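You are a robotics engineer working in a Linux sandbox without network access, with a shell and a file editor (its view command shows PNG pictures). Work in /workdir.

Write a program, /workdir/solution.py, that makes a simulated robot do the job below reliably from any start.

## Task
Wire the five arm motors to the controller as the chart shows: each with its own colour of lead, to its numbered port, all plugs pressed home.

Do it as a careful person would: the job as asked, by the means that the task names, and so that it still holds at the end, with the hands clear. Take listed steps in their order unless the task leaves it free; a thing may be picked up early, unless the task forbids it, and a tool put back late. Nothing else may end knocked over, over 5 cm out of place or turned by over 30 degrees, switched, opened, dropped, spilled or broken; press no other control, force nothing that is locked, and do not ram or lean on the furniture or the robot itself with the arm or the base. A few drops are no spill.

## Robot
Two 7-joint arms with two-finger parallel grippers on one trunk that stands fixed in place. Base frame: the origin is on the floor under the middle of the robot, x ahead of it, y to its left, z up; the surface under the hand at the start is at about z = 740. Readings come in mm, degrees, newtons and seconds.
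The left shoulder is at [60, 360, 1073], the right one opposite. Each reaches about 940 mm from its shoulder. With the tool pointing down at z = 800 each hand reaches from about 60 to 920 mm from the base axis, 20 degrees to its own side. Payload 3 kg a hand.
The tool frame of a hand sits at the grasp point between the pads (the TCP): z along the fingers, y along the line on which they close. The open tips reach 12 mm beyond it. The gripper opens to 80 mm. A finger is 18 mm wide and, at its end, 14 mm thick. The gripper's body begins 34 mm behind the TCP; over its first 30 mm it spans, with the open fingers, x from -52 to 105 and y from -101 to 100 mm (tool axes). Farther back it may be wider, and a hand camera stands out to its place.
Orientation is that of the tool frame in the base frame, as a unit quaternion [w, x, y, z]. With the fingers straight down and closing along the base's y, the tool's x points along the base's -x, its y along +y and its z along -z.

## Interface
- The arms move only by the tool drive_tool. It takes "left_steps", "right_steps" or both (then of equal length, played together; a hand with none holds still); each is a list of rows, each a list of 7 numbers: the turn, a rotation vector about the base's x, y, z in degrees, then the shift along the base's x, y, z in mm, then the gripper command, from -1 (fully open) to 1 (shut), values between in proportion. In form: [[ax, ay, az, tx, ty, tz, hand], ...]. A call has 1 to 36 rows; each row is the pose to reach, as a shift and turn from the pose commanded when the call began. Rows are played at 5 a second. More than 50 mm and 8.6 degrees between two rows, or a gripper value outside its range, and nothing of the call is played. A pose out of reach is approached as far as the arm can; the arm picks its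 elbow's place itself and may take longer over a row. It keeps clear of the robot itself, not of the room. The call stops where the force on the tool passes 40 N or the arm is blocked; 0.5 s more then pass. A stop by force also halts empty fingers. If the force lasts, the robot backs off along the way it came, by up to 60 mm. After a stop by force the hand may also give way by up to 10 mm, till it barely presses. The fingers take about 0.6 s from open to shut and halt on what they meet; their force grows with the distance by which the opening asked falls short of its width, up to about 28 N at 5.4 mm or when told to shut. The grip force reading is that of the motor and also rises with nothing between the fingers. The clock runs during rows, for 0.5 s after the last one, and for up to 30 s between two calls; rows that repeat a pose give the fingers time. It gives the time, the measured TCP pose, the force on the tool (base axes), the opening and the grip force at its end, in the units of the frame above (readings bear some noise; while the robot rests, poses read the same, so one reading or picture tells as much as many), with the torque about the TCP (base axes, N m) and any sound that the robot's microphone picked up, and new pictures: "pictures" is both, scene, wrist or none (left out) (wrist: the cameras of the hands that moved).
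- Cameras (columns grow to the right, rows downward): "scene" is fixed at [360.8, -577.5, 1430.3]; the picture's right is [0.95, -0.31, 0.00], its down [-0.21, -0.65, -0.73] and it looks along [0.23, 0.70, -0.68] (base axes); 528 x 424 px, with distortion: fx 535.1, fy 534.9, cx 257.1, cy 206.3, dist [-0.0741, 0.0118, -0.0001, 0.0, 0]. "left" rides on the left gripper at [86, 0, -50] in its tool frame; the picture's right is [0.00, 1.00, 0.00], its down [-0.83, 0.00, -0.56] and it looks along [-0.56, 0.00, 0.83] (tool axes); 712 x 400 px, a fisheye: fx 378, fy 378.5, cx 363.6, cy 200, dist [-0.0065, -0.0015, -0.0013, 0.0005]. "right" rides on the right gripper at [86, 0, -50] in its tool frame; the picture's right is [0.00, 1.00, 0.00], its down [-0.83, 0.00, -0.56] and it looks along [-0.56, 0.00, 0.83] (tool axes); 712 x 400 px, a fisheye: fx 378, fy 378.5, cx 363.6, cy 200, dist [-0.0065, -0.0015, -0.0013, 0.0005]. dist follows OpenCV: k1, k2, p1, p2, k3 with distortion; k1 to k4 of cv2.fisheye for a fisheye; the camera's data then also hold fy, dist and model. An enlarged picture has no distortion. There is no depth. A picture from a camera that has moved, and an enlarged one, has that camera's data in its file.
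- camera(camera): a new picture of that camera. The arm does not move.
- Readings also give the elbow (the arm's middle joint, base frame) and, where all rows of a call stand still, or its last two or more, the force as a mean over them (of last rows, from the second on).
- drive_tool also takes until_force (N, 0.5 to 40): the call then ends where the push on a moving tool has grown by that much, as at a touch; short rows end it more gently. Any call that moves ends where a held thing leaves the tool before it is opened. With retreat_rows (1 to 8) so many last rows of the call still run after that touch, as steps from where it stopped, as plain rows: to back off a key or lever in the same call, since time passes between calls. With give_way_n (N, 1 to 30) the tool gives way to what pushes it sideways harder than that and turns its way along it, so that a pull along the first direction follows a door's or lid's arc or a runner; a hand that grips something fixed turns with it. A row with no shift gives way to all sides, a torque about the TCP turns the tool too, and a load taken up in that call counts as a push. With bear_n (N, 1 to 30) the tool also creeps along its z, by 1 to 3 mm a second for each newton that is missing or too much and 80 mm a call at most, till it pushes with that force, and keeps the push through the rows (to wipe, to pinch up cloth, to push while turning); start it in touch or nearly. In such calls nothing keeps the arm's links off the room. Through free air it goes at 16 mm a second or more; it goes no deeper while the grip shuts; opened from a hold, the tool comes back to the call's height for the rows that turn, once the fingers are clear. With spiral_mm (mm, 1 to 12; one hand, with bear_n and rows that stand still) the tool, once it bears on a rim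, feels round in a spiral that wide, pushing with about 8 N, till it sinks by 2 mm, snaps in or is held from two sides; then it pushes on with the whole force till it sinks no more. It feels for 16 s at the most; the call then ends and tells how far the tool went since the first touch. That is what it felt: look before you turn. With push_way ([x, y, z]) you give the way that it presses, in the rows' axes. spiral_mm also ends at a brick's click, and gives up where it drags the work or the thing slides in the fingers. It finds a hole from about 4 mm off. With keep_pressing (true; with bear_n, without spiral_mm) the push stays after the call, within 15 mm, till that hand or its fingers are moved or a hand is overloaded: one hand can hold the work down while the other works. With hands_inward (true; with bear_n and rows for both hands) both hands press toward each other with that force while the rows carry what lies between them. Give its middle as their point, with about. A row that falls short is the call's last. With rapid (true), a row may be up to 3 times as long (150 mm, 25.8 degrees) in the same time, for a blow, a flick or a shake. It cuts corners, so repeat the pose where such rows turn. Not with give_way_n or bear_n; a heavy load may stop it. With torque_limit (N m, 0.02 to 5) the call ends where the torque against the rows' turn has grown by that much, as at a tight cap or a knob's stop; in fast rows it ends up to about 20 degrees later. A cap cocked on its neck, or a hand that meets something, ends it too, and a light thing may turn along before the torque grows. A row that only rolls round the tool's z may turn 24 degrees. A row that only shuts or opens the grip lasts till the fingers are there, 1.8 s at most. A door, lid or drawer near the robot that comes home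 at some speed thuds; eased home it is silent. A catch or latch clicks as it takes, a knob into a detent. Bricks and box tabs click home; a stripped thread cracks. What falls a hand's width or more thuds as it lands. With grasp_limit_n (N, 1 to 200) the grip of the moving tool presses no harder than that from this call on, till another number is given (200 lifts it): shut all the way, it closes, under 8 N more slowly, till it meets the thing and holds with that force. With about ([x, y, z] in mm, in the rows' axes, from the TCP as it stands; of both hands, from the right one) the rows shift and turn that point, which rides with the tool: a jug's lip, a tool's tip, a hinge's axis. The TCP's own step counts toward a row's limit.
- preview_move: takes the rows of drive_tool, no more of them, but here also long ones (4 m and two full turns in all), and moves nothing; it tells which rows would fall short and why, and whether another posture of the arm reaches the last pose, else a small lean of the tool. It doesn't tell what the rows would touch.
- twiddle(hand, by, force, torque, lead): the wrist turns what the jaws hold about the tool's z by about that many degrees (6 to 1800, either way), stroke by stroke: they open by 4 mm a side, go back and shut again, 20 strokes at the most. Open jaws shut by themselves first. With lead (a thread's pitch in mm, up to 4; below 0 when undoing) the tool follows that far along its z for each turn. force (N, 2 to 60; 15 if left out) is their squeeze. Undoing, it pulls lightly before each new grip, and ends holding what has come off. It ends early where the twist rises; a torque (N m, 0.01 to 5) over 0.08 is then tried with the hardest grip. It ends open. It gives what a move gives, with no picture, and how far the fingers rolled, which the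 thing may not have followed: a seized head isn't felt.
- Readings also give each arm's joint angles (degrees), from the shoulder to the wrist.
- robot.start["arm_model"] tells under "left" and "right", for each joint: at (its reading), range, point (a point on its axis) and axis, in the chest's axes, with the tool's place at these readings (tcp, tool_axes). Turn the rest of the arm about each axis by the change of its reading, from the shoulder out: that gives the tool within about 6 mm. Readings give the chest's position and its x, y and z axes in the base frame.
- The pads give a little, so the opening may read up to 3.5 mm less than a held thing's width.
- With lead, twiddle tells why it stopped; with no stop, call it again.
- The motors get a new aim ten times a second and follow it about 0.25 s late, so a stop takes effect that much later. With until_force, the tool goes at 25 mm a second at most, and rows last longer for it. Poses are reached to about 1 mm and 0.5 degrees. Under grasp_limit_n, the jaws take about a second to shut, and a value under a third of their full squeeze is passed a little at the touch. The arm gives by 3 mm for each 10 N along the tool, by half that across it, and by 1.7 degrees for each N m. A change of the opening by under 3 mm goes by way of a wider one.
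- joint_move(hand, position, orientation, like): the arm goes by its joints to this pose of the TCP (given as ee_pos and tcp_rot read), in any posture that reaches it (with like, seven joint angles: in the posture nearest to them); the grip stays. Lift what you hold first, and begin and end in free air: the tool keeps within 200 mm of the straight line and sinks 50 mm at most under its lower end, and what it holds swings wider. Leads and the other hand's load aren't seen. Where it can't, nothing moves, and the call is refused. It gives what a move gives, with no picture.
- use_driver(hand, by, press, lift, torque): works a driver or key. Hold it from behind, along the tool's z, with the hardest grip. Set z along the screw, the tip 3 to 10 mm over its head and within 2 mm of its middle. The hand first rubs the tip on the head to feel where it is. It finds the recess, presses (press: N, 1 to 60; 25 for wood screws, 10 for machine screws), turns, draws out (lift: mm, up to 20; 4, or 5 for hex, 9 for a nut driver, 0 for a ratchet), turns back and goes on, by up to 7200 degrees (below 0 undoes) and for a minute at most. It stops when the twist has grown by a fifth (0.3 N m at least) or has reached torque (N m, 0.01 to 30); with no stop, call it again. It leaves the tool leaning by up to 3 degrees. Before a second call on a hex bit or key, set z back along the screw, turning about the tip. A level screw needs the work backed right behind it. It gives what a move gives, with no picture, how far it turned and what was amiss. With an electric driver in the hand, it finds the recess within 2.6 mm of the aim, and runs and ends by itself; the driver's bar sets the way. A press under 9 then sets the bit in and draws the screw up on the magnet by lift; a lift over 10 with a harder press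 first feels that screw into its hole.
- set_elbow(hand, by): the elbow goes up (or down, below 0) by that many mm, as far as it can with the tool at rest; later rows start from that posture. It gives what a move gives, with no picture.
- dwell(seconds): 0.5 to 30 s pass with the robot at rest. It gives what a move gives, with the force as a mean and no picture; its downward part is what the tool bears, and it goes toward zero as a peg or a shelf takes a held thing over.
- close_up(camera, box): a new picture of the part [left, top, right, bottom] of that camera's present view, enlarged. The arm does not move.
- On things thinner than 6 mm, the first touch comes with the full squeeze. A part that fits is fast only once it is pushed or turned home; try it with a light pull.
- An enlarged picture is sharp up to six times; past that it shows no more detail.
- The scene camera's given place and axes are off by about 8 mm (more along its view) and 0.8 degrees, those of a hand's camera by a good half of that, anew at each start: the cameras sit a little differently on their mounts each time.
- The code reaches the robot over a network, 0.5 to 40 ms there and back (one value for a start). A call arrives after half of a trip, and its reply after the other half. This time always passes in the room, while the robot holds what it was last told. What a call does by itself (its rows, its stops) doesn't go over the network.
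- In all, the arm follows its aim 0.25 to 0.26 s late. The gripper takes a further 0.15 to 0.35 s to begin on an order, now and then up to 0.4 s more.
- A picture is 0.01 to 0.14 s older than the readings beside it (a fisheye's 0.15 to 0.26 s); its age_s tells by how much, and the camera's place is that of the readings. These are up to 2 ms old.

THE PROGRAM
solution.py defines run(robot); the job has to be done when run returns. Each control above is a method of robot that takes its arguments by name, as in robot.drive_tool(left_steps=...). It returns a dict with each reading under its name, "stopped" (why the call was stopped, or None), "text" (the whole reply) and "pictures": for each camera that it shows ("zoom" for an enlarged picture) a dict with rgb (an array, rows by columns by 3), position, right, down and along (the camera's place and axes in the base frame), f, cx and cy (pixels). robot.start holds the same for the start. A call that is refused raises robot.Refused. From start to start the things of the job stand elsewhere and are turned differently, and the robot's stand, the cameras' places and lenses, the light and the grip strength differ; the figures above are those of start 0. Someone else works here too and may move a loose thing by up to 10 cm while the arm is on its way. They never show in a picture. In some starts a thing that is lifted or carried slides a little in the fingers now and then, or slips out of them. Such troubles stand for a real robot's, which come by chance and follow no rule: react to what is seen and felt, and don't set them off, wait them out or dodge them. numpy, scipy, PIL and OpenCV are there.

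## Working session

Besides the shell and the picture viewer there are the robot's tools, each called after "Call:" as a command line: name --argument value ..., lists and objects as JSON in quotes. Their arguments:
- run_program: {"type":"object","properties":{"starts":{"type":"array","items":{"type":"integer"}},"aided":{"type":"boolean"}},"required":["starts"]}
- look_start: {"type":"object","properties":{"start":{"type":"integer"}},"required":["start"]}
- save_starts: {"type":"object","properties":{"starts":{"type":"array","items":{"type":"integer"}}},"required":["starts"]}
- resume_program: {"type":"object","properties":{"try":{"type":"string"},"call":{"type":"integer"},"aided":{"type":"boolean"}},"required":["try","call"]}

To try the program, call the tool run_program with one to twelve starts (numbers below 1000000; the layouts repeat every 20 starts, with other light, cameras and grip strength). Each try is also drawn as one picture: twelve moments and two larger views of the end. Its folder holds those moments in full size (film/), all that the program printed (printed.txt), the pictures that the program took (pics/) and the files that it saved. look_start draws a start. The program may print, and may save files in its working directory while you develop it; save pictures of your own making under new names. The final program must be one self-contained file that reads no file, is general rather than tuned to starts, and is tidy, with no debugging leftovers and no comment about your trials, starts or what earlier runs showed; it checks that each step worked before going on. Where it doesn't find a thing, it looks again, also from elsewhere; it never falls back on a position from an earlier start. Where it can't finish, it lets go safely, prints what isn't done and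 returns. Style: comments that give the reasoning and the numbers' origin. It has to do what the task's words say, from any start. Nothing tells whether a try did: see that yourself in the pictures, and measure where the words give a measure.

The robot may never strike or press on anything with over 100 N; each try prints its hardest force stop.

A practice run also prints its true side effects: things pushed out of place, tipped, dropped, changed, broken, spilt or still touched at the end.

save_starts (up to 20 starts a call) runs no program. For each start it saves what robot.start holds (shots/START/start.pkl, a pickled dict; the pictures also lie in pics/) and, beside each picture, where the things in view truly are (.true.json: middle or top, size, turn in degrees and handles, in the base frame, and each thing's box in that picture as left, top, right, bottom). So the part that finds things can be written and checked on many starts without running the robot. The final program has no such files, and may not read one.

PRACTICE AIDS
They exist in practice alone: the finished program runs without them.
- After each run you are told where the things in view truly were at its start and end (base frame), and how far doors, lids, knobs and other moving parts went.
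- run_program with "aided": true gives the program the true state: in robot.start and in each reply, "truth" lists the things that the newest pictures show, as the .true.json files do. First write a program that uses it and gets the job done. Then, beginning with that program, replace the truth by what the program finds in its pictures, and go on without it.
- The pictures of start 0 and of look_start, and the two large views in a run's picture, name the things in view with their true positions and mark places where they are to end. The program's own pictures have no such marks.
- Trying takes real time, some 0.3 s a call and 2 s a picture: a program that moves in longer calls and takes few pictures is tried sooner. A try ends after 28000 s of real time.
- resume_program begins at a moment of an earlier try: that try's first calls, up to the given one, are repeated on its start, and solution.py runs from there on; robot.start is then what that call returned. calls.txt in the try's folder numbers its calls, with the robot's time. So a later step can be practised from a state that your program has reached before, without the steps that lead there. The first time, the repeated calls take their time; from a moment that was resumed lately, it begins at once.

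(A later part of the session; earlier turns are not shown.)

```bash
cd /workdir && cat src/d_job.py | head -420
```

```text
# --------------------------------------------------------------------------------------- job

def grip(pitch, behind):
    """The tool in a plug's frame, for fingers at that pitch while the plug points down."""
    return Pose([0, 0, -behind], aim(0, 90).T @ aim(0, pitch))


# From the side the pads cover the body's front 8 mm, which leaves its rear half to the other
# hand. Under a slant of 33 the camera would meet the table when the plug is set.
GRIPS = {'side': grip(0, -1).back(3), 'rear': grip(90, 23.5), 'slant': grip(40, 20)}


def flipped(plug):
    """The same plug, for both its faces are alike."""
    return plug @ Pose([0, 0, 0], turn(180 * UP))


def facing(plug, R):
    return plug if plug.R[:, 1] @ R[:, 1] > 0 else flipped(plug)


def is_square(width):
    """A body that is square between the pads reads 16.1 to 16.8, one held by its corners 20."""
    return 15.3 < width < 17.5


class Job:
    def __init__(self, robot):
        self.arms = Arms(robot)
        self.troubles = (Trouble, robot.Refused)
        self.board = self.chart = None
        self.motor = self.colour = self.port = None  # the present lead
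        self.seated = set()
        self.kind = dict.fromkeys(HANDS)  # of each hand's grip: None, 'any' or a name in GRIPS
        self.held = {}  # hand: its plug's pose in the tool's frame
        self.setbacks = 0  # with the present lead; each new attempt differs by it
        self.tried = []  # places where the present lead was reached for

    # ---- the scene

    def pair(self, place, angle, pitch):
        """Mirrored poses for both hands in the board's frame; the numbers are the left hand's."""
        return {hand: self.board @ Pose(np.multiply(place, [1, SIDE[hand], 1]), aim(angle * SIDE[hand], pitch))
                for hand in HANDS}

    def survey(self, attempt):
        """Find the board exactly, with it the cameras' seats, and return the chart's rows."""
        arms = self.arms
        if attempt:
            arms.go({hand: Pose([500 + 40 * attempt, 200 * SIDE[hand], 1100], aim(0, 90)) for hand in HANDS})
        self.board = find_board([arms.look(hand) for hand in HANDS])
        pictures, chart_pictures = [], []
        for place, angle, pitch in (([20, 135, 150], 0, 90), ([-90, 140, 223], 0, 55), ([55, 100, 160], -90, 90)):
            arms.go(self.pair(np.add(place, np.multiply(attempt, [-10, 8, 10])), angle, pitch))
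            for hand in HANDS:
                pictures.append((hand, arms.zoom(hand, self.board([55, 50 * SIDE[hand], 0]), 150).picture))
                if pitch < 90:
                    chart_pictures.append((hand, arms.look(hand).picture))
        self.board, arms.seats = calibrate(self.board, pictures)
        views = [View(picture, arms.seats[hand]) for hand, picture in chart_pictures]
        self.chart = find_chart(views, self.board)
        return read_chart(views, self.chart)

    def socket(self, name):
        """The pose of a plug that is home in that socket."""
        return self.board @ Pose(SOCKETS[name], aim(0, 90))

    def solid(self, points):
        """How deep points lie in the board, seated plugs, the chart's stand or a side wall."""
        local = self.board.inverse()(points)
        boxes = [MOTOR_ROW, CONTROLLER] + [(SOCKETS[name] - [8, 10, 0], SOCKETS[name] + [8, 10, 45])
                                           for name in self.seated]
        return np.max([depth_in(local, *box) for box in boxes]
                      + [chart_depth(points, self.chart), abs(local[..., 1]) - 480], 0)

    def parked(self, hand, look=0):
        """Beside the board and above its leads, looking down on the table from one of three places."""
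        return self.pair(([20, 300, 290], [-130, 200, 270], [60, 170, 290])[look % 3], -90, 90)[hand]

    def station(self, height):
        """Where leads change hands: over free table in front of the board."""
        return np.array([min(self.board.p[0] - 130, 480), 0, height])

    def port_hands(self):
        """The hands that reach the present port while the other one reaches the motor."""
        def spare(hand, other):
            motor = self.socket(self.motor)
            # By the arm model, a wrist cannot bend up to the slant within 255 of its shoulder's y.
            return min(reach_left(hand, self.socket(self.port) @ GRIPS['rear']),
                       reach_left(other, motor @ GRIPS['slant']), 360 - SIDE[other] * motor.p[1] - 255)

        enough = min(15, max(spare(*pair) for pair in OTHER.items()))
        return [hand for hand in HANDS if spare(hand, OTHER[hand]) >= enough]

    # ---- grips

    def close(self, hand, kind, plug):
        """Grip a plug; to lift it, any hold on its body will do."""
        width = self.arms.jaws(hand, 0)
        if not (10 < width < 30 if kind == 'any' else is_square(width)):
            raise Trouble(f'the jaws came to {width} mm')
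        self.kind[hand] = kind
        # The pads centre the plug and turn it parallel to themselves.
        seen = self.arms.pose(hand).inverse() @ plug
        nose = unit(seen.R[:, 2] * [1, 0, 1])
        self.held[hand] = Pose(seen.p * [1, 0, 1], np.column_stack([np.cross([0, 1, 0], nose), [0, 1, 0], nose]))

    def release(self, hand, opening):
        self.kind[hand] = None
        self.arms.jaws(hand, opening)

    def plug(self, hand):
        return self.arms.pose(hand) @ self.held[hand]

    def check_hold(self, hand):
        """Measure the plug in the hand; a grip that is no longer fit for its use counts as 'any'."""
        tool, kind = self.arms.pose(hand), self.kind[hand]
        view = self.arms.zoom(hand, self.plug(hand)(MIDDLE), 30)
        score, plug = held_plug(view, self.colour, tool, self.held[hand])
        # The cable often hides a plug held from behind; then the last measure stands.
        if score > (0.5 if kind == 'rear' else 0.35):
            self.held[hand] = tool.inverse() @ plug
        actual = self.held[hand].inverse()
        tilt = rotvec(actual.R @ GRIPS[kind].R.T)[1]
        tips = actual(hand_points(17)[0])[:, 2].max()
        # The fingers must leave room for the other hand's or clear the socket, the camera the table.
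        if not {'side': score > 0.35 and abs(tilt) < 25 and -6 < actual.p[2] < 7,
                'rear': tips < -1.5 and abs(tilt) < 18,
                'slant': score > 0.35 and tips < -1.5 and -7 < tilt < 20}[kind]:
            self.kind[hand] = 'any'
            raise Trouble(f'the {kind} grip is not true')

    # ---- from the table

    def plugs_seen(self, view, around, radius):
        """[(score, pose)] of the present colour's plugs on the table, or dropped on the board."""
        span = np.arange(-radius, radius)
        surface = grid(around[0] + span, around[1] + span, [self.board.p[2] - BOARD_HEIGHT + 6])[:, :, 0]
        if self.setbacks:
            local = self.board.inverse()(surface)
            surface[np.maximum(depth_in(local, *MOTOR_ROW), depth_in(local, *CONTROLLER)) > 0, 2] += BOARD_HEIGHT
        sight = np.linspace(surface[::5, ::5], view.position, 40)
        hidden = cv2.resize(self.solid(sight).max(0), surface.shape[:2]) > 2
        surface[hidden | (view.project(surface)[..., 1] > 310)] = np.nan  # below that row are the fingers
        return lying_plugs(view, self.colour, surface)

    def plan_pick(self, hands, sightings):
        """The best (hand, tool pose, plug) for gripping one of the plugs from above."""
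        plugs = []
        for score, plug in sorted(sightings, key=lambda sighting: -sighting[0]):
            if all(np.linalg.norm(plug(MIDDLE) - other(MIDDLE)) > 12 for _, other in plugs):
                plugs.append((score, plug))
        fingers, bulk = hand_points(32)
        port_hands, plans = self.port_hands(), []
        for hand, (score, plug), flip, skew, pitch in itertools.product(
                hands, plugs, (0, 180), (0, 15, -15, 30, -30, 40, -40), (90, 80, 70, 62, 105, 120)):
            R = aim(azimuth(plug.R[:, 2]) + flip + skew, pitch)
            tool = Pose(plug(MIDDLE) - 6 * R[:, 2], R)
            tool += (plug(MIDDLE)[2] - 3 - tool(fingers)[:, 2].min()) * UP  # tips 3 over what it lies on
            room = -self.solid(tool(np.r_[fingers, bulk])).max()
            reach = min(reach_left(hand, tool), reach_left(hand, tool.back(40) + 50 * UP))
            beside = min([-depth_in(other.inverse()(tool(fingers)), [-7, -9, -32], [7, 9, NOSE]).max()
                          for _, other in plugs if other is not plug] + [3])
            # A skewed plug turns into line as the jaws shut, but a square grip is surer.
            cost = (abs(skew) / 15 + abs(pitch - 85) / 30 + abs(wrap(azimuth(R[:, 1]) - 90 - inward(hand))) / 90
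                    + max(15 - room, 0) / 2 + max(25 - reach, 0) / 4 + (3 - beside) / 2
                    + 10 * max(1 - score, 0) + 2 * (hand not in port_hands)
                    + np.hypot(*(tool.p - self.arms.pose(hand).p)[:2]) / 60
                    + 3 * sum(np.linalg.norm(place - plug(MIDDLE)) < 15 for place in self.tried))
            if room > 2 and reach > 3:
                plans.append((cost, hand, tool, plug))
        if not plans:
            raise Trouble('no plug of it is in sight and in reach')
        return min(plans, key=lambda plan: plan[0])[1:]

    def pick(self):
        """Lift the lead by one plug."""
        arms = self.arms
        arms.opening = dict.fromkeys(HANDS, 50)
        arms.go({hand: self.parked(hand, len(self.tried)) for hand in HANDS})
        for hand in HANDS:
            arms.untwist(hand)
        sightings = [sighting for hand in HANDS for sighting in
                     self.plugs_seen(arms.look(hand), self.board([30, 130 * SIDE[hand], 0]), 350)]
        aimed_at = np.zeros(3)
        try:
            hand, tool, plug = self.plan_pick(HANDS, sightings)
            arms.opening[hand], aimed_at = 32, plug(MIDDLE)
            # The lead may be moved meanwhile: go down only on what a near view confirms.
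            for _ in range(4):
                hover = tool.back(40) + 50 * UP
                above = max(hover.p[2] + 70, self.board.p[2] + 150)
                arms.go(*[{hand: pose + max(above - pose.p[2], 0) * UP} for pose in (arms.pose(hand), hover)],
                        {hand: hover, OTHER[hand]: self.parked(OTHER[hand])})
                _, tool, plug = self.plan_pick([hand], self.plugs_seen(arms.look(hand), plug(MIDDLE), 130))
                shift, angle = arms.miss(hand, tool.back(40) + 50 * UP)
                if shift < 25 and angle < 35:
                    break
            else:
                raise Trouble('it does not lie still')
        finally:
            self.tried.append(aimed_at)
        arms.go({hand: tool.back(55)}, {hand: tool.back(30)}, step=20, rest=0)
        arms.creep(hand, tool)
        self.close(hand, 'any', facing(plug, tool.R))

    def raised(self, hand):
        """Legs that lift a lead within the arm's reach and bring it forward past the board's end."""
        tool = self.arms.pose(hand)
        if tool.p[2] > 1000:
            return []
        R = aim(azimuth(tool.R[:, 1]) - 90, 80)
        return [{hand: tool.back(50)}] + [{hand: Pose([min(tool.p[0], x), tool.p[1], 1140], R)}
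                                          for x in (600, self.station(0)[0] + 30)]

    def put_down(self, hand):
        """Lay the lead out in front of the board."""
        R = aim(inward(hand), 80)
        # Dragged farther than it is lowered, the cable cannot curl up.
        self.arms.go(*self.raised(hand), {hand: Pose(self.station(1040) + [0, -130 * SIDE[hand], 0], R)},
                     {hand: Pose(self.station(780) + [0, 170 * SIDE[hand], 0], R)}, step=30)
        self.release(hand, 44)
        self.arms.go({hand: self.arms.pose(hand) + 200 * UP})

    # ---- from hand to hand

    def take(self, hand, kind):
        """Grip the plug that hangs from the other hand."""
        arms, holder = self.arms, OTHER[hand]
        # The forearm of a slanting hand rises toward the holder, unless the lead hangs high.
        place, bearing = ((self.station(990), inward(hand)) if kind == 'side' else
                          ([440, 90 * SIDE[holder], 1190], -76 * SIDE[hand]))
        spot = Pose(place, aim(bearing, 90))
        # A cable keeps some of a sharp bend, so the holder leans the way that lowers the plug's rear.
        R = aim(inward(holder) + (0, 25, -25)[self.setbacks % 3], 100 if self.held[holder].R[0, 2] > 0.7 else 70)
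        # The cable is stiff: its end hangs about 45 aside, the way it leaves the holder. A plug
        # held from behind sends it out past the palm, on the camera's side.
        rear = -R @ self.held[holder].R[:, 2]
        way, drop = (R[:, 0], 208) if self.held[holder].R[2, 2] > 0.85 else (rear, 240 - 35 * rear[2])
        arms.opening[hand] = 54
        arms.go(*self.raised(holder), {holder: Pose(spot.p - 45 * unit(way * [1, 1, 0]) + drop * UP, R),
                                       hand: (spot @ grip(20, 10)).back(110)}, rest=8)

        def tool_for(plug):
            # A hand that points up has its wrist at the table. A steep one would push the cable
            # away, and its forearm would meet the holder.
            square = elevation(plug.R[:, 0])  # the pitch of a hand that meets the plug squarely
            if kind == 'side':
                return plug @ grip(np.clip(np.clip(square, -10, 25) - square, -15, 20), -1).back(3)
            return plug @ grip(np.clip(38 - square, 38, 43), 20)

        def twist(plug):
            return wrap(bearing - azimuth(tool_for(plug).R[:, 2]))

        def carry(plug):
            """The holder's motion that brings the plug to the spot and faces it to the taker."""
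            return Pose(spot.p, turn(twist(plug) * UP)) @ Pose(-plug.p)

        def awkward(plug):
            pitch = -elevation(tool_for(plug).R[:, 2])
            return (max(15 - reach_left(holder, carry(plug) @ arms.pose(holder)), 0) + abs(twist(plug)) / 60
                    + 4 * max(-12 - pitch, 0, pitch - (30 if kind == 'side' else 44)))

        # After each move the hanging end creeps on for some 4 s, so two looks have to agree.
        plug = spot
        for look in range(8):
            last = plug
            score, plug = hanging_plug(arms.zoom(hand, last(MIDDLE), 55 if look else 90), self.colour, last)
            if score < 0.5 or elevation(plug.R[:, 2]) > -30:
                raise Trouble('no plug is seen hanging')
            plug = min(plug, flipped(plug), key=awkward)
            if awkward(plug) > 22:
                raise Trouble('the plug hangs too crooked')
            # The taker itself follows a twist of up to 17.
            if abs(twist(plug)) > 17 or np.linalg.norm(plug.p - spot.p) > 50:
                lift, plug = carry(plug) @ arms.pose(holder), carry(plug) @ plug
                arms.go({holder: lift, hand: tool_for(plug).back(65)}, step=25, rest=8)
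            elif look and np.linalg.norm(plug(MIDDLE) - last(MIDDLE)) < 3:
                break
            else:
                arms.go({hand: tool_for(plug).back(50)}, step=25)
        else:
            raise Trouble('the hanging plug does not come square and to rest')
        tool = tool_for(plug)
        arms.go({hand: tool.back(30)}, {hand: tool}, step=12, rest=0)
        arms.settle(hand, tool, 1.5)
        self.close(hand, kind, plug)

    def hand_over(self, hand):
        """Let the first plug go, and grip from behind the one that the other hand has taken."""
        arms, giver = self.arms, OTHER[hand]
        if hand not in self.port_hands():
            # The hands swap their parts. Side by side, they bend the cable least.
            arms.go({giver: Pose(self.station(1100) + [0, 50 * SIDE[giver], 0], aim(inward(giver), 90)),
                     hand: Pose(self.station(1120) + [0, 110 * SIDE[hand], 0], aim(inward(hand), 55))}, step=30)
            self.kind[giver] = 'any'
            return self.release(hand, 40)
        offer = Pose(self.station(1040), aim(inward(giver), 35))
        # Here the cable is slack, and the plug that is let go swings down clear of the giver.
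        arms.go({giver: offer, hand: Pose(offer.p + [0, 110 * SIDE[hand], 140], aim(inward(hand), 70))}, step=30)
        self.release(hand, 40)
        self.check_hold(giver)
        plug = facing(self.plug(giver), arms.pose(hand).R)
        tool = plug @ GRIPS['rear']
        arms.go({hand: tool.back(70)}, {hand: tool.back(15)}, step=25, rest=0)
        arms.creep(hand, tool)
        self.close(hand, 'rear', plug)
        self.release(giver, 44)
        arms.go({giver: offer.back(30)}, {giver: offer.back(60), hand: tool.back(80)}, rest=0)

    # ---- into the sockets

    def insert(self, hand, name):
        """Press the plug in until it snaps; where it lands on the rim, feel for the opening."""
        arms = self.arms
        for _ in range(2):
            self.check_hold(hand)
            tool = self.socket(name) @ self.held[hand].inverse()
            arms.go({hand: tool + (NOSE + 10) * UP}, {hand: tool + (NOSE + 2) * UP}, step=10, rest=0)
            arms.settle(hand, tool + (NOSE + 2) * UP, 0.7)
            # The catch takes over 10 N, for which the arm gives by 3 mm and more.
            arms.sounds.clear()
            arms.go({hand: tool + -7 * UP}, step=2, rest=1, until_force=17)
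            if not arms.sounds:
                arms.drive({hand: np.zeros((2, 6))}, bear_n=18, spiral_mm=5, push_way=[0, 0, -1])
            if arms.sounds[-1:] == ['snap']:
                # Take the load off (5 N for each mm), so that the fingers do not jump as they open.
                arms.go({hand: arms.pose(hand) + 0.2 * arms.reading[hand + '_ft_force'][2] * UP}, rest=0)
                self.seated.add(name)
                return self.release(hand, 30)
            arms.go({hand: arms.pose(hand) + 18 * UP}, step=10)
        self.kind[hand] = 'any'
        raise Trouble(f'the plug did not snap into {name}')

    def set_port(self, hand):
        """Bring both plugs down together, 160 to 190 apart, so that the cable stays slack."""
        other = OTHER[hand]
        self.check_hold(other)
        self.check_hold(hand)
        tool = (self.socket(self.port) + (NOSE + 14) * UP) @ self.held[hand].inverse()
        # The motor hand waits in front of the motors, turned so that the hands stay 35 apart.
        R, side = aim(-65 * SIDE[other], 35), SIDE[other]
        self.arms.go({hand: tool + [-50, 0, 245], other: Pose(tool.p + [-190, 60 * side, 135], R)},
                     {hand: tool + 95 * UP, other: Pose(tool.p + [-160, 60 * side, 55], R)},
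                     {hand: tool, other: Pose(tool.p + [-155, 65 * side, 33], R)}, step=35)
        self.insert(hand, self.port)

    def set_motor(self, hand):
        """Clear the port hand away and swing to the front; kept steep, the wrist has range for it."""
        arms, other = self.arms, OTHER[hand]
        over = (self.socket(self.motor) + (NOSE + 22) * UP) @ self.held[hand].inverse()
        steep = Pose(arms.pose(hand).p + [-5, -30 * SIDE[hand], 17], aim(-40 * SIDE[hand], 72))
        arms.go({other: arms.pose(other) + [-20, 0, 150]}, {other: self.parked(other), hand: steep},
                {hand: Pose(over.p + [-30, 0, 25], aim(0, 65))}, {hand: over})
        self.insert(hand, self.motor)
        away = arms.pose(hand).back(60)
        arms.go({hand: away}, {hand: Pose(away.p + 130 * UP, aim(0, 75))})

    def unplug(self, name):
        """A lead with one loose end is taken up again by the end whose place is known."""
        arms, tool = self.arms, self.socket(name) @ GRIPS['rear']
        port_hands = self.port_hands()
        hand = max(HANDS, key=lambda hand: min(reach_left(hand, tool), 15) + (hand in port_hands))
        arms.opening[hand] = 34
        arms.go({hand: tool + [-40, 0, 200], OTHER[hand]: self.parked(OTHER[hand])},
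                {hand: tool.back(70)}, {hand: tool.back(20)}, step=30)
        arms.creep(hand, tool)
        self.seated.remove(name)
        self.close(hand, 'rear', self.socket(name))
        arms.go({hand: tool.back(25)}, step=3)

    # ---- the order of things

    def step(self):
        """Do the next thing for the present lead, going by what the hands hold."""
        holder = {kind: hand for hand, kind in self.kind.items() if kind}
        ends = self.seated & {self.motor, self.port}
        if ends and 'slant' in holder:
            self.set_motor(holder['slant'])
        elif ends:
            self.unplug(ends.pop())
        elif 'slant' in holder:
            self.set_port(holder['rear'])
        elif 'side' in holder:
            self.hand_over(OTHER[holder['side']])
        elif holder.get('rear') in self.port_hands():
            self.take(OTHER[holder['rear']], 'slant')
        elif holder:
            self.take(OTHER[holder.popitem()[1]], 'side')
        else:
            self.pick()

    def regroup(self, afresh):
        """After a trouble: keep one grip at most (afresh: none), and park the empty hands."""
        arms = self.arms
        holders = sorted((hand for hand in HANDS if self.kind[hand] and arms.width(hand) > 1.2),
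                         key=lambda hand: arms.pose(hand).R[2, 2])  # the steeper hand is kept
        if self.seated & {self.motor, self.port}:
            holders = []
        if len(holders) == 2 and arms.pose(holders[0]).p[2] < 950:
            arms.go({hand: arms.pose(hand) + [-110, 0, 150] for hand in HANDS}, step=30)
        for hand in sorted(set(HANDS) - set(holders[:1]), key=lambda hand: arms.pose(hand).p[2]):
            self.release(hand, 34)
            tool = arms.pose(hand)
            # Low down the way out leads up. High up it is level, as the other hand may be above.
            away = Pose([*tool.back(60).p[:2], max(tool.p[2], 950)], tool.R)
            arms.go({hand: tool.back(60 if tool.p[2] < 900 else 10)}, {hand: away}, {hand: self.parked(hand)}, step=30)
        for hand in holders[:1]:
            if self.kind[hand] != 'rear' or not is_square(arms.width(hand)):
                self.kind[hand] = 'any'
            if afresh:
                self.put_down(hand)

    def wire(self, row):
        """Work on one lead until both its plugs are home, or nine setbacks have come."""
        self.motor, self.colour, self.port = row
        self.setbacks, self.tried, mended = 0, [], 0
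        while not self.seated >= {self.motor, self.port} or mended < self.setbacks:
```

```bash
cd /workdir && sed -n 415,480p src/d_job.py; cat build.py; cat dev/hooks.py 2>/dev/null | head -150; ls dev runs | head -120
```

```text
    def wire(self, row):
        """Work on one lead until both its plugs are home, or nine setbacks have come."""
        self.motor, self.colour, self.port = row
        self.setbacks, self.tried, mended = 0, [], 0
        while not self.seated >= {self.motor, self.port} or mended < self.setbacks:
            try:
                if mended < self.setbacks:
                    self.regroup(afresh=self.setbacks % 3 == 0 or self.setbacks > 9)
                    mended = self.setbacks
                    if self.setbacks >= 9:
                        return
                else:
                    self.step()
            except self.troubles as trouble:
                print(f'{self.colour} lead: {trouble}')
                self.setbacks += 1
                if self.setbacks > 12:
                    raise

    def inspect(self, rows):
        """Strike from the seated plugs each one that neither camera sees home."""
        for look in (0, 2):
            self.arms.go({hand: self.parked(hand, look) for hand in HANDS})
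            rows = [(name, colour) for name, colour in rows if name in self.seated and not any(
                is_home(self.arms.zoom(hand, self.socket(name)(MIDDLE), 45), colour, self.socket(name))
                for hand in HANDS[::1 if SOCKETS[name][1] > 0 else -1])]
            if not rows:
                break
        self.seated -= {name for name, _ in rows}


def run(robot):
    job = Job(robot)
    for attempt in range(4):
        try:
            rows = job.survey(attempt)
            break
        except job.troubles as trouble:
            print(f'Looking again: {trouble}')
    else:
        print('Not done: no motor is wired, for the board or the chart could not be made out.')
        return
    # Long runs come first: they lie flat, while the slack of short ones stands in the way.
    rows.sort(key=lambda row: -np.linalg.norm(SOCKETS[row[0]] - SOCKETS[row[2]]))
    try:
        for _ in range(3):
            for row in rows:
                job.wire(row)
            job.inspect([(name, colour) for motor, colour, port in rows for name in (motor, port)])
            if len(job.seated) == len(SOCKETS):
                break
    except job.troubles as trouble:
        print(f'Giving up: {trouble}')
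        robot.drive_tool(**{hand + '_steps': [[0] * 6 + [0]] for hand in HANDS})
    for motor, colour, port in rows:
        done = job.seated >= {motor, port}
        print(f"{'Done' if done else 'Not done'}: {motor} by the {colour} lead to port {port}")
"""build.py [final] [assist] [state=path] [stop=expr] [extra=file]"""
import sys, base64, re
args = dict(a.split('=', 1) if '=' in a else (a, 1) for a in sys.argv[1:])
text = ''.join(open('src/' + f).read() for f in ('a_base.py', 'b_plugs.py', 'c_arms.py', 'd_job.py'))
if 'final' not in args:
    st = args.get('state')
    text += f"\nASSIST = {'assist' in args}\nSTOP = {args.get('stop')!r}\nONLY = {args.get('only')!r}\nCALL0 = {int(re.findall(r'state_([0-9]+)', st)[0]) if st else 0}\n"
    text += f"STATE = {base64.b64encode(open(st, 'rb').read()) if st else None!r}\n" + open('dev/hooks.py').read()
    if 'extra' in args: text += open(args['extra']).read()
compile(text, 'solution.py', 'exec')
open('solution.py', 'w').write(text)


# =================================================================== DEV HOOKS (not in the final file)
import pickle as _pk, base64 as _b64, time as _time, traceback as _tb
np.set_printoptions(precision=1, suppress=True, linewidth=200)
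class _D: n = CALL0; truth = []; job = None; k = 0; t = 0; log = open('log.txt', 'w')
def _log(*a, show=False):
    print(*a, file=_D.log, flush=True)
    if show: print(*a)
def _descr(q): return 'None' if q is None else f"c {q([0,0,-8])} yaw {wrap(azimuth(q.R[:,1]),180):.0f} tilt {np.degrees(np.arccos(np.clip(-q.R[2, 2],-1,1))):.0f}"
class _Robot:
    def __init__(s, r): s.r = r; s.start = r.start; s.Refused = r.Refused
    def __getattr__(s, name):
        def call(**kw):
            _D.n += 1
            rep = getattr(s.r, name)(**kw)
            if rep.get('pictures') and 'truth' in rep: _D.truth = rep['truth']
            if 'time_s' in rep:
                _D.t = rep['time_s']
                hs = [h for h in HANDS if h + '_steps' in kw]
                _log(f" #{_D.n} t{_D.t} n{len(kw[hs[0] + '_steps']) if hs else 0}", {k: v for k, v in kw.items() if 'steps' not in k} or '', *[f"{h[0]} {rep[h + '_ee_pos']} F{rep[h + '_ft_force']} w{rep[h + '_gripper_width']} q{np.round(rep[h + '_joint angles']).astype(int)}" for h in hs])
                extra = [l for l in rep['text'].split('\n') if not l.startswith(('time_s', 'left', 'right', 'chest', 'truth', 'stops so far'))]
                if extra: _log(f'   NOTE #{_D.n}', extra, show=any(w not in ('heard: snap',) and 'as much as was asked' not in w and not w.startswith(('stops so far', 'hardest press')) for w in extra))
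            return rep
        return call
def _keep(name, **kw):
    _D.k += 1; j = _D.job
    _pk.dump(dict(kw, truth=_D.truth, colour=j.colour, seats=j.arms.seats, board=j.board and (j.board.p, j.board.R), chart=j.chart and (j.chart.p, j.chart.R), seated=set(j.seated),
                  tools={h: (j.arms.pose(h).p, j.arms.pose(h).R) for h in HANDS}, kind=dict(j.kind)), open(f'{_D.n:03d}_{name}_{j.colour}.pkl', 'wb'))
def _hand(view): return min(HANDS, key=lambda h: np.linalg.norm(_D.job.arms.pose(h)([86, 0, -50]) - view.position))
def _true(colour, near):
    T = [t for t in _D.truth if t['name'] == colour + ' plug']
    return min(T, key=lambda t: np.linalg.norm(near - t['centre'])) if T else None
def _tt(t): return '' if t is None else f"| true {t['centre']} yaw {wrap(t['yaw'],180):.0f} tilt {t.get('tilt')}"
_hanging, _held, _lying, _calibrate, _find_socket = hanging_plug, held_plug, lying_plugs, calibrate, find_socket
def hanging_plug(view, colour, guess):
    sc, q = _hanging(view, colour, guess); t = _true(colour, guess.p)
    _keep('hang', picture=view.picture, hand=_hand(view), guess=(guess.p, guess.R), fit=q and (q.p, q.R), score=sc)
    _log(f'  hang #{_D.n} {sc:.2f} guess {guess([0,0,-8])}', _descr(q), _tt(t))
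    if ASSIST and t and (sc < .45 or np.linalg.norm(q([0, 0, -8]) - t['centre']) > 8 or abs(wrap(azimuth(q.R[:, 1]) - t['yaw'], 180)) > 15):
        seeds = [Pose(t['centre'], turn(heading(a) * t.get('tilt', 0)) @ aim(t['yaw'] - 90, 90)).back(-8) for a in range(0, 360, 30)]
        sc, q = fit_plug(view, colour, seeds, [1, 1, 1, 5, 5, 3]); _log(f'  ASSISTED hang #{_D.n} {sc:.2f}', _descr(q), show=True); sc = 1
    return sc, q
def held_plug(view, colour, tool, last):
    sc, q = _held(view, colour, tool, last); t = _true(colour, tool.p); rel = tool.inverse() @ q
    _keep('held', picture=view.picture, hand=_hand(view), last=(last.p, last.R), fit=(q.p, q.R), score=sc)
    _log(f'  held #{_D.n} {sc:.2f} moved {rel.p - last.p} {rotvec(rel.R @ last.R.T)}', _descr(q), _tt(t))
    if ASSIST and t and (sc < .35 or np.linalg.norm(q([0, 0, -8]) - t['centre']) > 3.5):
        _log(f'  ASSISTED held #{_D.n}', show=True); return 1, tool @ last
    return sc, q
def lying_plugs(view, colour, surface):
    t0 = _time.process_time(); F = _lying(view, colour, surface)
    _keep('lying', picture=view.picture, hand=_hand(view), surface=surface.astype(np.float32)[::10, ::10])
    _log(f'  lying #{_D.n} {_time.process_time() - t0:.1f}s', [(round(float(s), 2), *q([0, 0, -8])[:2].round().astype(int).tolist(), int(azimuth(q.R[:, 2]))) for s, q in F], '| true', [(*t['centre'], t['yaw']) for t in _D.truth if t['name'] == colour + ' plug'])
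    return F
_is_home = is_home
def is_home(view, colour, home):
    out = _is_home(view, colour, home); old = _D.job.colour; _D.job.colour = colour
    _keep('home', picture=view.picture, hand=_hand(view), home=(home.p, home.R)); _D.job.colour = old
    _log(f'  home #{_D.n} {colour} {home.p} {out}', show=not out); return out
def calibrate(board, pictures):
    _keep('calib', pictures=pictures); t0 = _time.process_time(); out = _calibrate(board, pictures)
    _log('  calibrated', out and (out[0].p, round(azimuth(out[0].R[:, 0]), 2), out[1]), f'from {board.p} in {_time.process_time() - t0:.1f}s', show=True); return out
_read_chart = read_chart
def read_chart(views, chart):
    _keep('chart', pictures=[(_hand(v), v.picture) for v in views]); out = _read_chart(views, chart)
    _log('  chart', chart.p, out and ' '.join(m[:2] + c[0] + p for m, c, p in out), show=True); return out
def _plain(x):
    if isinstance(x, Pose): return ('POSE', x.p, x.R)
    if isinstance(x, dict): return {k: (np.zeros((400, 712, 0)) if k == 'rgb' else _plain(v)) for k, v in x.items()}
    if isinstance(x, (list, tuple)): return type(x)(_plain(v) for v in x)
    return x
def _rich(x):
    if isinstance(x, tuple) and len(x) == 3 and isinstance(x[0], str) and x[0] == 'POSE': return Pose(x[1], x[2])
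    if isinstance(x, dict): return {k: _rich(v) for k, v in x.items()}
    if isinstance(x, (list, tuple)): return type(x)(_rich(v) for v in x)
    return x
_step, _init, _survey, _wire, _regroup = Job.step, Job.__init__, Job.survey, Job.wire, Job.regroup
def _state(self):
    _pk.dump(_plain(dict(job={k: v for k, v in vars(self).items() if k not in ('arms', 'troubles')}, arms={k: v for k, v in vars(self.arms).items() if k != 'robot'}, rows=_D.rows)), open(f'state_{_D.n}.pkl', 'wb'))
def step(self):
    if _D.resumed and _D.resumed[0] == self.colour: self.setbacks, self.tried = _D.resumed[1:]
    _D.resumed = None
    _state(self)
    _log(f'STEP #{_D.n} t{_D.t} {self.colour}', self.kind, list(self.seated), _time.strftime('%T'))
    if STOP and eval(STOP, dict(job=self, n=_D.n, t=_D.t)): raise KeyboardInterrupt
    return _step(self)
def regroup(self, afresh):
    _log(f'REGROUP #{_D.n} t{_D.t} {self.colour} setbacks {self.setbacks} afresh {afresh}', self.kind, list(self.seated), show=True)
    return _regroup(self, afresh)
def init(self, robot):
    _D.job = self; _D.resumed = None
    if STATE:
        S = _rich(_pk.loads(_b64.b64decode(STATE))); robot.start = dict(S['arms']['reading'], pictures={h: S['arms']['first'][h][1] for h in HANDS}); _init(self, robot)
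        vars(self).update(S['job']); vars(self.arms).update(S['arms']); _D.rows = S['rows']; _D.resumed = (self.colour, 0, self.tried)
    else: _init(self, robot)
def survey(self, attempt):
    if not STATE: _D.rows = _survey(self, attempt)
    return [r for r in _D.rows if not ONLY or r[1] in ONLY]
Job.step, Job.__init__, Job.survey, Job.regroup = step, init, survey, regroup
_inspect = Job.inspect
def inspect(self, rows):
    _inspect(self, rows)
    if ONLY: raise KeyboardInterrupt
Job.inspect = inspect
_run = run
def run(robot):
    t0 = _time.time()
    try: _run(_Robot(robot))
    except KeyboardInterrupt: _log('stopped by hook', show=True)
    except Exception: _log(_tb.format_exc()[-900:], show=True)
    _log(f'END #{_D.n} t{_D.t} real {_time.time() - t0:.0f}s cpu {_time.process_time():.0f}s', sorted(_D.job.seated), show=True)
dev:
base.py
base2.py
boards.pkl
body.py
draw.py
e1.py
e2.py
e3.py
e4.py
e5.py
e6.py
e7.py
ed.py
fake.py
hooks.py
kin.py
m2.py
mont.py
obs_004_start0.pkl
obs_004_start20.pkl
p1.py
show.py
st1.py
st2.py
st3.py
st4.py
st5.py
st6.py
t.py
t10.py
t11.py
t12.py
t2.py
t3.py
t4.py
t5.py
t6.py
t7.py
t8.py
t9.py
vis.py
x1.py
x2.py
x3.py
x4.py
x5.py

runs:
002_start0
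003_start0
004_start0
004_start20
005_start0
006_start0
006_start20
007_start0
008_start0
009_start0
010_start3
011_start0
012_start0
013_start0
014_start0
015_start21
015_start22
015_start23
015_start24
015_start25
015_start26
015_start27
015_start28
015_start29
015_start30
016_start20
017_start20
018_start20
019_start20
020_start20
021_start21
022_start23
022_start26
023_start22
023_start23
023_start26
023_start28
```

```bash
cd /workdir && cat dev/show.py; cat dev/t5.py; cat dev/ed.py; cat dev/fake.py; cat dev/body.py
```

```text
for f in ('src/a_base.py','src/b_plugs.py','dev/draw.py'): exec(open(f).read())
import sys
def load(f):
    d=pickle.load(open(f,'rb')); d['view']=View(d['picture'],d['seats'][d['hand']]); d['tool']=Pose(*d['tools'][d['hand']]); return d
if __name__=='__main__':
    ims=[]
    for f in sys.argv[3:]:
        d=load(f); v=d['view']; S=int(sys.argv[2]); im=cv2.resize(v.rgb,(S,S*v.rgb.shape[0]//v.rgb.shape[1]),interpolation=cv2.INTER_AREA).copy(); k=S/v.rgb.shape[1]
        if d.get('fit'):
            p,R=d['fit']; pts,_,w=plug_outline((R.T@(v.position-p))[None])
            for (x,y),ww in zip((v.project(p+pts[0]@R.T)+.5)*k-.5,w[0]):
                if ww>0: cv2.circle(im,(int(x*8),int(y*8)),6,(0,255,255) if ww>.4 else (255,0,255),-1,cv2.LINE_AA,3)
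        cv2.putText(im,f[5:8]+' '+f.split('/')[-1][:-4]+f" {d.get('score',0):.2f}",(3,14),0,.45,(255,255,0)); ims.append(im)
    H=max(i.shape[0] for i in ims); sheet([np.pad(i,((0,H-i.shape[0]),(0,0),(0,0))) for i in ims],int(sys.argv[1]))
exec(open('dev/show.py').read().split("if __name__")[0])
noise=float(sys.argv[1]); ims=[]; rng=np.random.default_rng(0)
for f in sys.argv[2:]:
    d=load(f); v=d['view']
    if noise: v.rgb=np.clip(cv2.GaussianBlur(v.rgb,(0,0),1.2)+rng.normal(0,noise,v.rgb.shape),0,255).astype(np.uint8)
    g=d['guess']; g=Pose(*g) if isinstance(g,tuple) else Pose(g,aim(inward(d['hand']),90)).back(-12)
    t0=time.process_time(); s,q=hanging_plug(v,d['colour'],g); dt=time.process_time()-t0
    T=[t for t in d['truth'] if t['name']==d['colour']+' plug']; t=min(T,key=lambda t:np.linalg.norm(g.p-t['centre'])) if T else None
    print(f[5:8],f.split('/')[-1][:-4],f'{s:.2f} {dt:.1f}s',*((q([0,0,-8])-t['centre'],f"dyaw {wrap(azimuth(q.R[:,1])-t['yaw'],180):.0f} tilt {np.degrees(np.arccos(-q.R[2,2])):.0f}/{t.get('tilt')}") if t else (descr(q),)))
    ims.append(overlay(v,q,300,f.split('/')[-1][:-4]+f' {s:.2f}'))
sheet(ims,6)

def sub(f,a,b):
    s=open(f).read(); assert s.count(a)==1,(f,a,s.count(a)); open(f,'w').write(s.replace(a,b))
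def between(f,a,b,new):
    s=open(f).read(); i=s.index(a); j=s.index(b,i) if b else len(s); open(f,'w').write(s[:i]+new+s[j:])
A,B,C,D=['src/'+f for f in ('a_base.py','b_plugs.py','c_arms.py','d_job.py')]
exec(open('dev/body.py').read().split("if __name__")[0])
class Fake:
    class Refused(Exception): pass
    def __init__(s):
        s.q={'left':np.array([26,-2,-24,119,-1,62,-87.]),'right':np.array([21,0,-10,117,0,63,-80.])}; s.w={h:80 for h in HANDS}; s.log=[]; s.n=0
        s.start=dict(s.read(),pictures=start['pictures'])
    def read(s):
        d=dict(text='',stopped=None)
        for h in HANDS:
            p,R,_,_=CH[h].fk(s.q[h]); x,y,z,w=Rotation.from_matrix(R).as_quat()
            d.update({h+'_ee_pos':p,h+'_tcp_rot':[w,x,y,z],h+'_gripper_width':16.2,h+'_joint angles':s.q[h],h+'_ft_force':[0,0,0]})
        return d
    def drive_tool(s,**kw):
        hs=[h for h in HANDS if h+'_steps' in kw]; P0={h:CH[h].fk(s.q[h])[:2] for h in hs}
        for k in range(len(kw[hs[0]+'_steps'])):
            s.n+=1
            for h in hs:
                r=np.array(kw[h+'_steps'][k]); q=CH[h].ik(P0[h][0]+r[3:6],turn(r[:3])@P0[h][1],s.q[h])
                if q is None: raise RuntimeError(f'IK {h} row {k} {P0[h][0]+r[3:6]} {s.q[h].round()}')
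                s.q[h]=q
            s.log.append((*clear(s.q['left'],s.q['right']),k,round(np.linalg.norm(CH['left'].fk(s.q['left'])[0]-CH['right'].fk(s.q['right'])[0]))))
        return s.read()
    def worst(s):
        w=min(s.log); d=max(l[-1] for l in s.log); s.log=[]; return f'{w[0]}{w[1][0]}{w[2][0]}@{w[3]}/{d}'
def make(board,row):
    r=Fake(); j=Job(r); j.board=Pose([*board,790]); j.chart=Pose([board[0]+190,board[1]-60,740]); j.motor,j.colour,j.port=row
    j.check_hold=lambda h:None; j.insert=lambda h,n: j.arms.go({h:j.socket(n)@j.held[h].inverse()})
    return r,j
ROWS5=[('WAIST','red','2'),('SHOULDER','yellow','4'),('ELBOW','green','1'),('WRIST','blue','5'),('GRIPPER','white','3')]
for f in ('src/a_base.py','src/b_plugs.py','src/c_arms.py','src/d_job.py','dev/draw.py'): exec(open(f).read())
Rot=Rotation; exec(open('dev/kin.py').read())
start=pickle.load(open('shots/0/start.pkl','rb')); CH={h:Chain(start,h) for h in HANDS}
def spheres(h,q,sign=1):
    p,R,P,A=CH[h].fk(np.array(q,float))
    # wrist centre: nearest point of j6 axis to j5 axis
    t=np.linalg.lstsq(np.c_[A[4],-A[5]],P[5]-P[4],rcond=None)[0]; W=P[4]+t[0]*A[4]
    f=A[4]*np.sign((W-P[3])@A[4]); S=[]; names=[]
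    for s in (40,60,80): S.append([*(W+sign*A[5]*s),50]); names.append('bulge')
    for s in (40,80,120): S.append([*(W+sign*A[5]*75-f*s),32]); names.append('slim')
    for s in (170,220,280,340): S.append([*(W-f*s),60]); names.append('fore')
    S.append([*W,50]); names.append('l6'); T=Pose(p,R)
    for z in (-130,-170,-210,-240): S.append([*T([0,0,z]),48]); names.append('l7')
    for y in np.linspace(-80,80,7):
        for z in (-57,-80): S.append([*T([0,y,z]),24]); names.append('hand')
    S.append([*T([97,0,-70]),22]); names.append('cam'); S.append([*T([-38,0,-70]),22]); names.append('box')
    return np.array(S),names
def clear(ql,qr,sign=1):
    a,na=spheres("left",ql,-sign); b,nb=spheres('right',qr,sign)
    d=np.linalg.norm(a[:,None,:3]-b[None,:,:3],axis=-1)-a[:,None,3]-b[None,:,3]; i,j=np.unravel_index(d.argmin(),d.shape)
    return round(d.min()),na[i],nb[j]
if __name__=='__main__':
    for s in (1,-1):
        print(s)
        print(clear([43,-9,1,126,-4,43,11],[138,5,-108,146,102,50,-148],s))
        print(clear([57,0,-16,110,20,77,-110],[20.8,2.0,4.2,141.9,87.2,54.6,-128.4],s), clear([57,0,-16,110,20,77,-110],[110,50,-92,143,111,98,-122],s))
        print(clear([62,-6,-24,141,51,32,-94],[38,-1,-4,141,90,42,-129],s), clear([44,48,-20,87,20,48,16],[106,66,-74,137,142,74,-114],s))
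        print(clear([52,-1,-12,105,21,75,-90],[30,21,-6,140,118,81,-154],s))
```

```bash
cd /workdir && python3 dev/show.py 3 460 runs/023_start23/046_held_white.pkl runs/023_start23/087_held_white.pkl runs/023_start26/048_held_white.pkl runs/023_start26/077_held_white.pkl runs/023_start28/051_held_white.pkl runs/023_start28/084_held_white.pkl; grep -h "held #" runs/023_start2[368]/log.txt | cut -c1-220
```

```text
  held #46 0.56 moved [-0.1  0.1  1.6] [-0.1 22.5  0. ] c [ 480.2   -8.7 1041.9] yaw -0 tilt 57 | true [480.0, -4.0, 1046.0] yaw 0 tilt 35
  held #87 0.58 moved [ 1.8 -0.   0.2] [-0.2 25.7  0. ] c [ 480.1   -8.  1043.1] yaw 0 tilt 56 | true [480.0, -3.0, 1047.0] yaw 1 tilt 33
  held #101 0.83 moved [ 0.1 -0.1  0.3] [  0.2 -11.5  -0.3] c [ 422.3  -86.7 1194.2] yaw 58 tilt 54 | true [422.0, -86.0, 1194.0] yaw 58 tilt 56
  held #102 0.54 moved [-2.5  0.4  1.2] [ 0.5 26.1 -0. ] c [ 405.5  -57.5 1363.4] yaw 59 tilt 6 | true [405.0, -57.0, 1364.0] yaw 59 tilt 4
  held #48 0.58 moved [-0.3  0.2  1.9] [ 0.3 24.6 -0. ] c [ 451.8  -11.5 1042.9] yaw -0 tilt 59 | true [452.0, -7.0, 1046.0] yaw 1 tilt 35
  held #61 0.70 moved [-2.1  0.5  2.7] [ 0.1 -5.8 -0.1] c [ 442.2  -88.  1197.6] yaw 16 tilt 19 | true [442.0, -88.0, 1197.0] yaw 18 tilt 14
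  held #62 0.51 moved [-1.5  0.6  1.8] [-0.1 24.9  0.1] c [ 423.9  -88.1 1379.1] yaw -71 tilt 5 | true [423.0, -88.0, 1380.0] yaw -71 tilt 4
  held #77 0.85 moved [0.7 0.3 1. ] [ 0.  -0.2  0.4] c [ 450.9   -7.8 1046. ] yaw -0 tilt 35 | true [451.0, -7.0, 1046.0] yaw 0 tilt 35
  held #51 0.57 moved [-2.5 -0.2  1.7] [ 0.2 23.9 -0.1] c [ 478.6  -12.  1043.9] yaw 0 tilt 59 | true [479.0, -5.0, 1045.0] yaw 0 tilt 36
  held #72 0.70 moved [-1.7 -0.1  1.9] [ 0.4 -9.2 -0.6] c [ 440.6  -91.9 1198.9] yaw 16 tilt 18 | true [440.0, -91.0, 1199.0] yaw 16 tilt 15
  held #73 0.57 moved [ 2.3 -0.1  1.5] [-0.3 21.5 -0. ] c [ 415.3 -103.6 1375.3] yaw -90 tilt 2 | true [410.0, -104.0, 1374.0] yaw 89 tilt 3
  held #84 0.59 moved [-0.4 -0.2  2.6] [-0.1 27.9 -0.1] c [ 481.2  -12.9 1042.6] yaw -0 tilt 60 | true [481.0, -8.0, 1046.0] yaw 0 tilt 32
```

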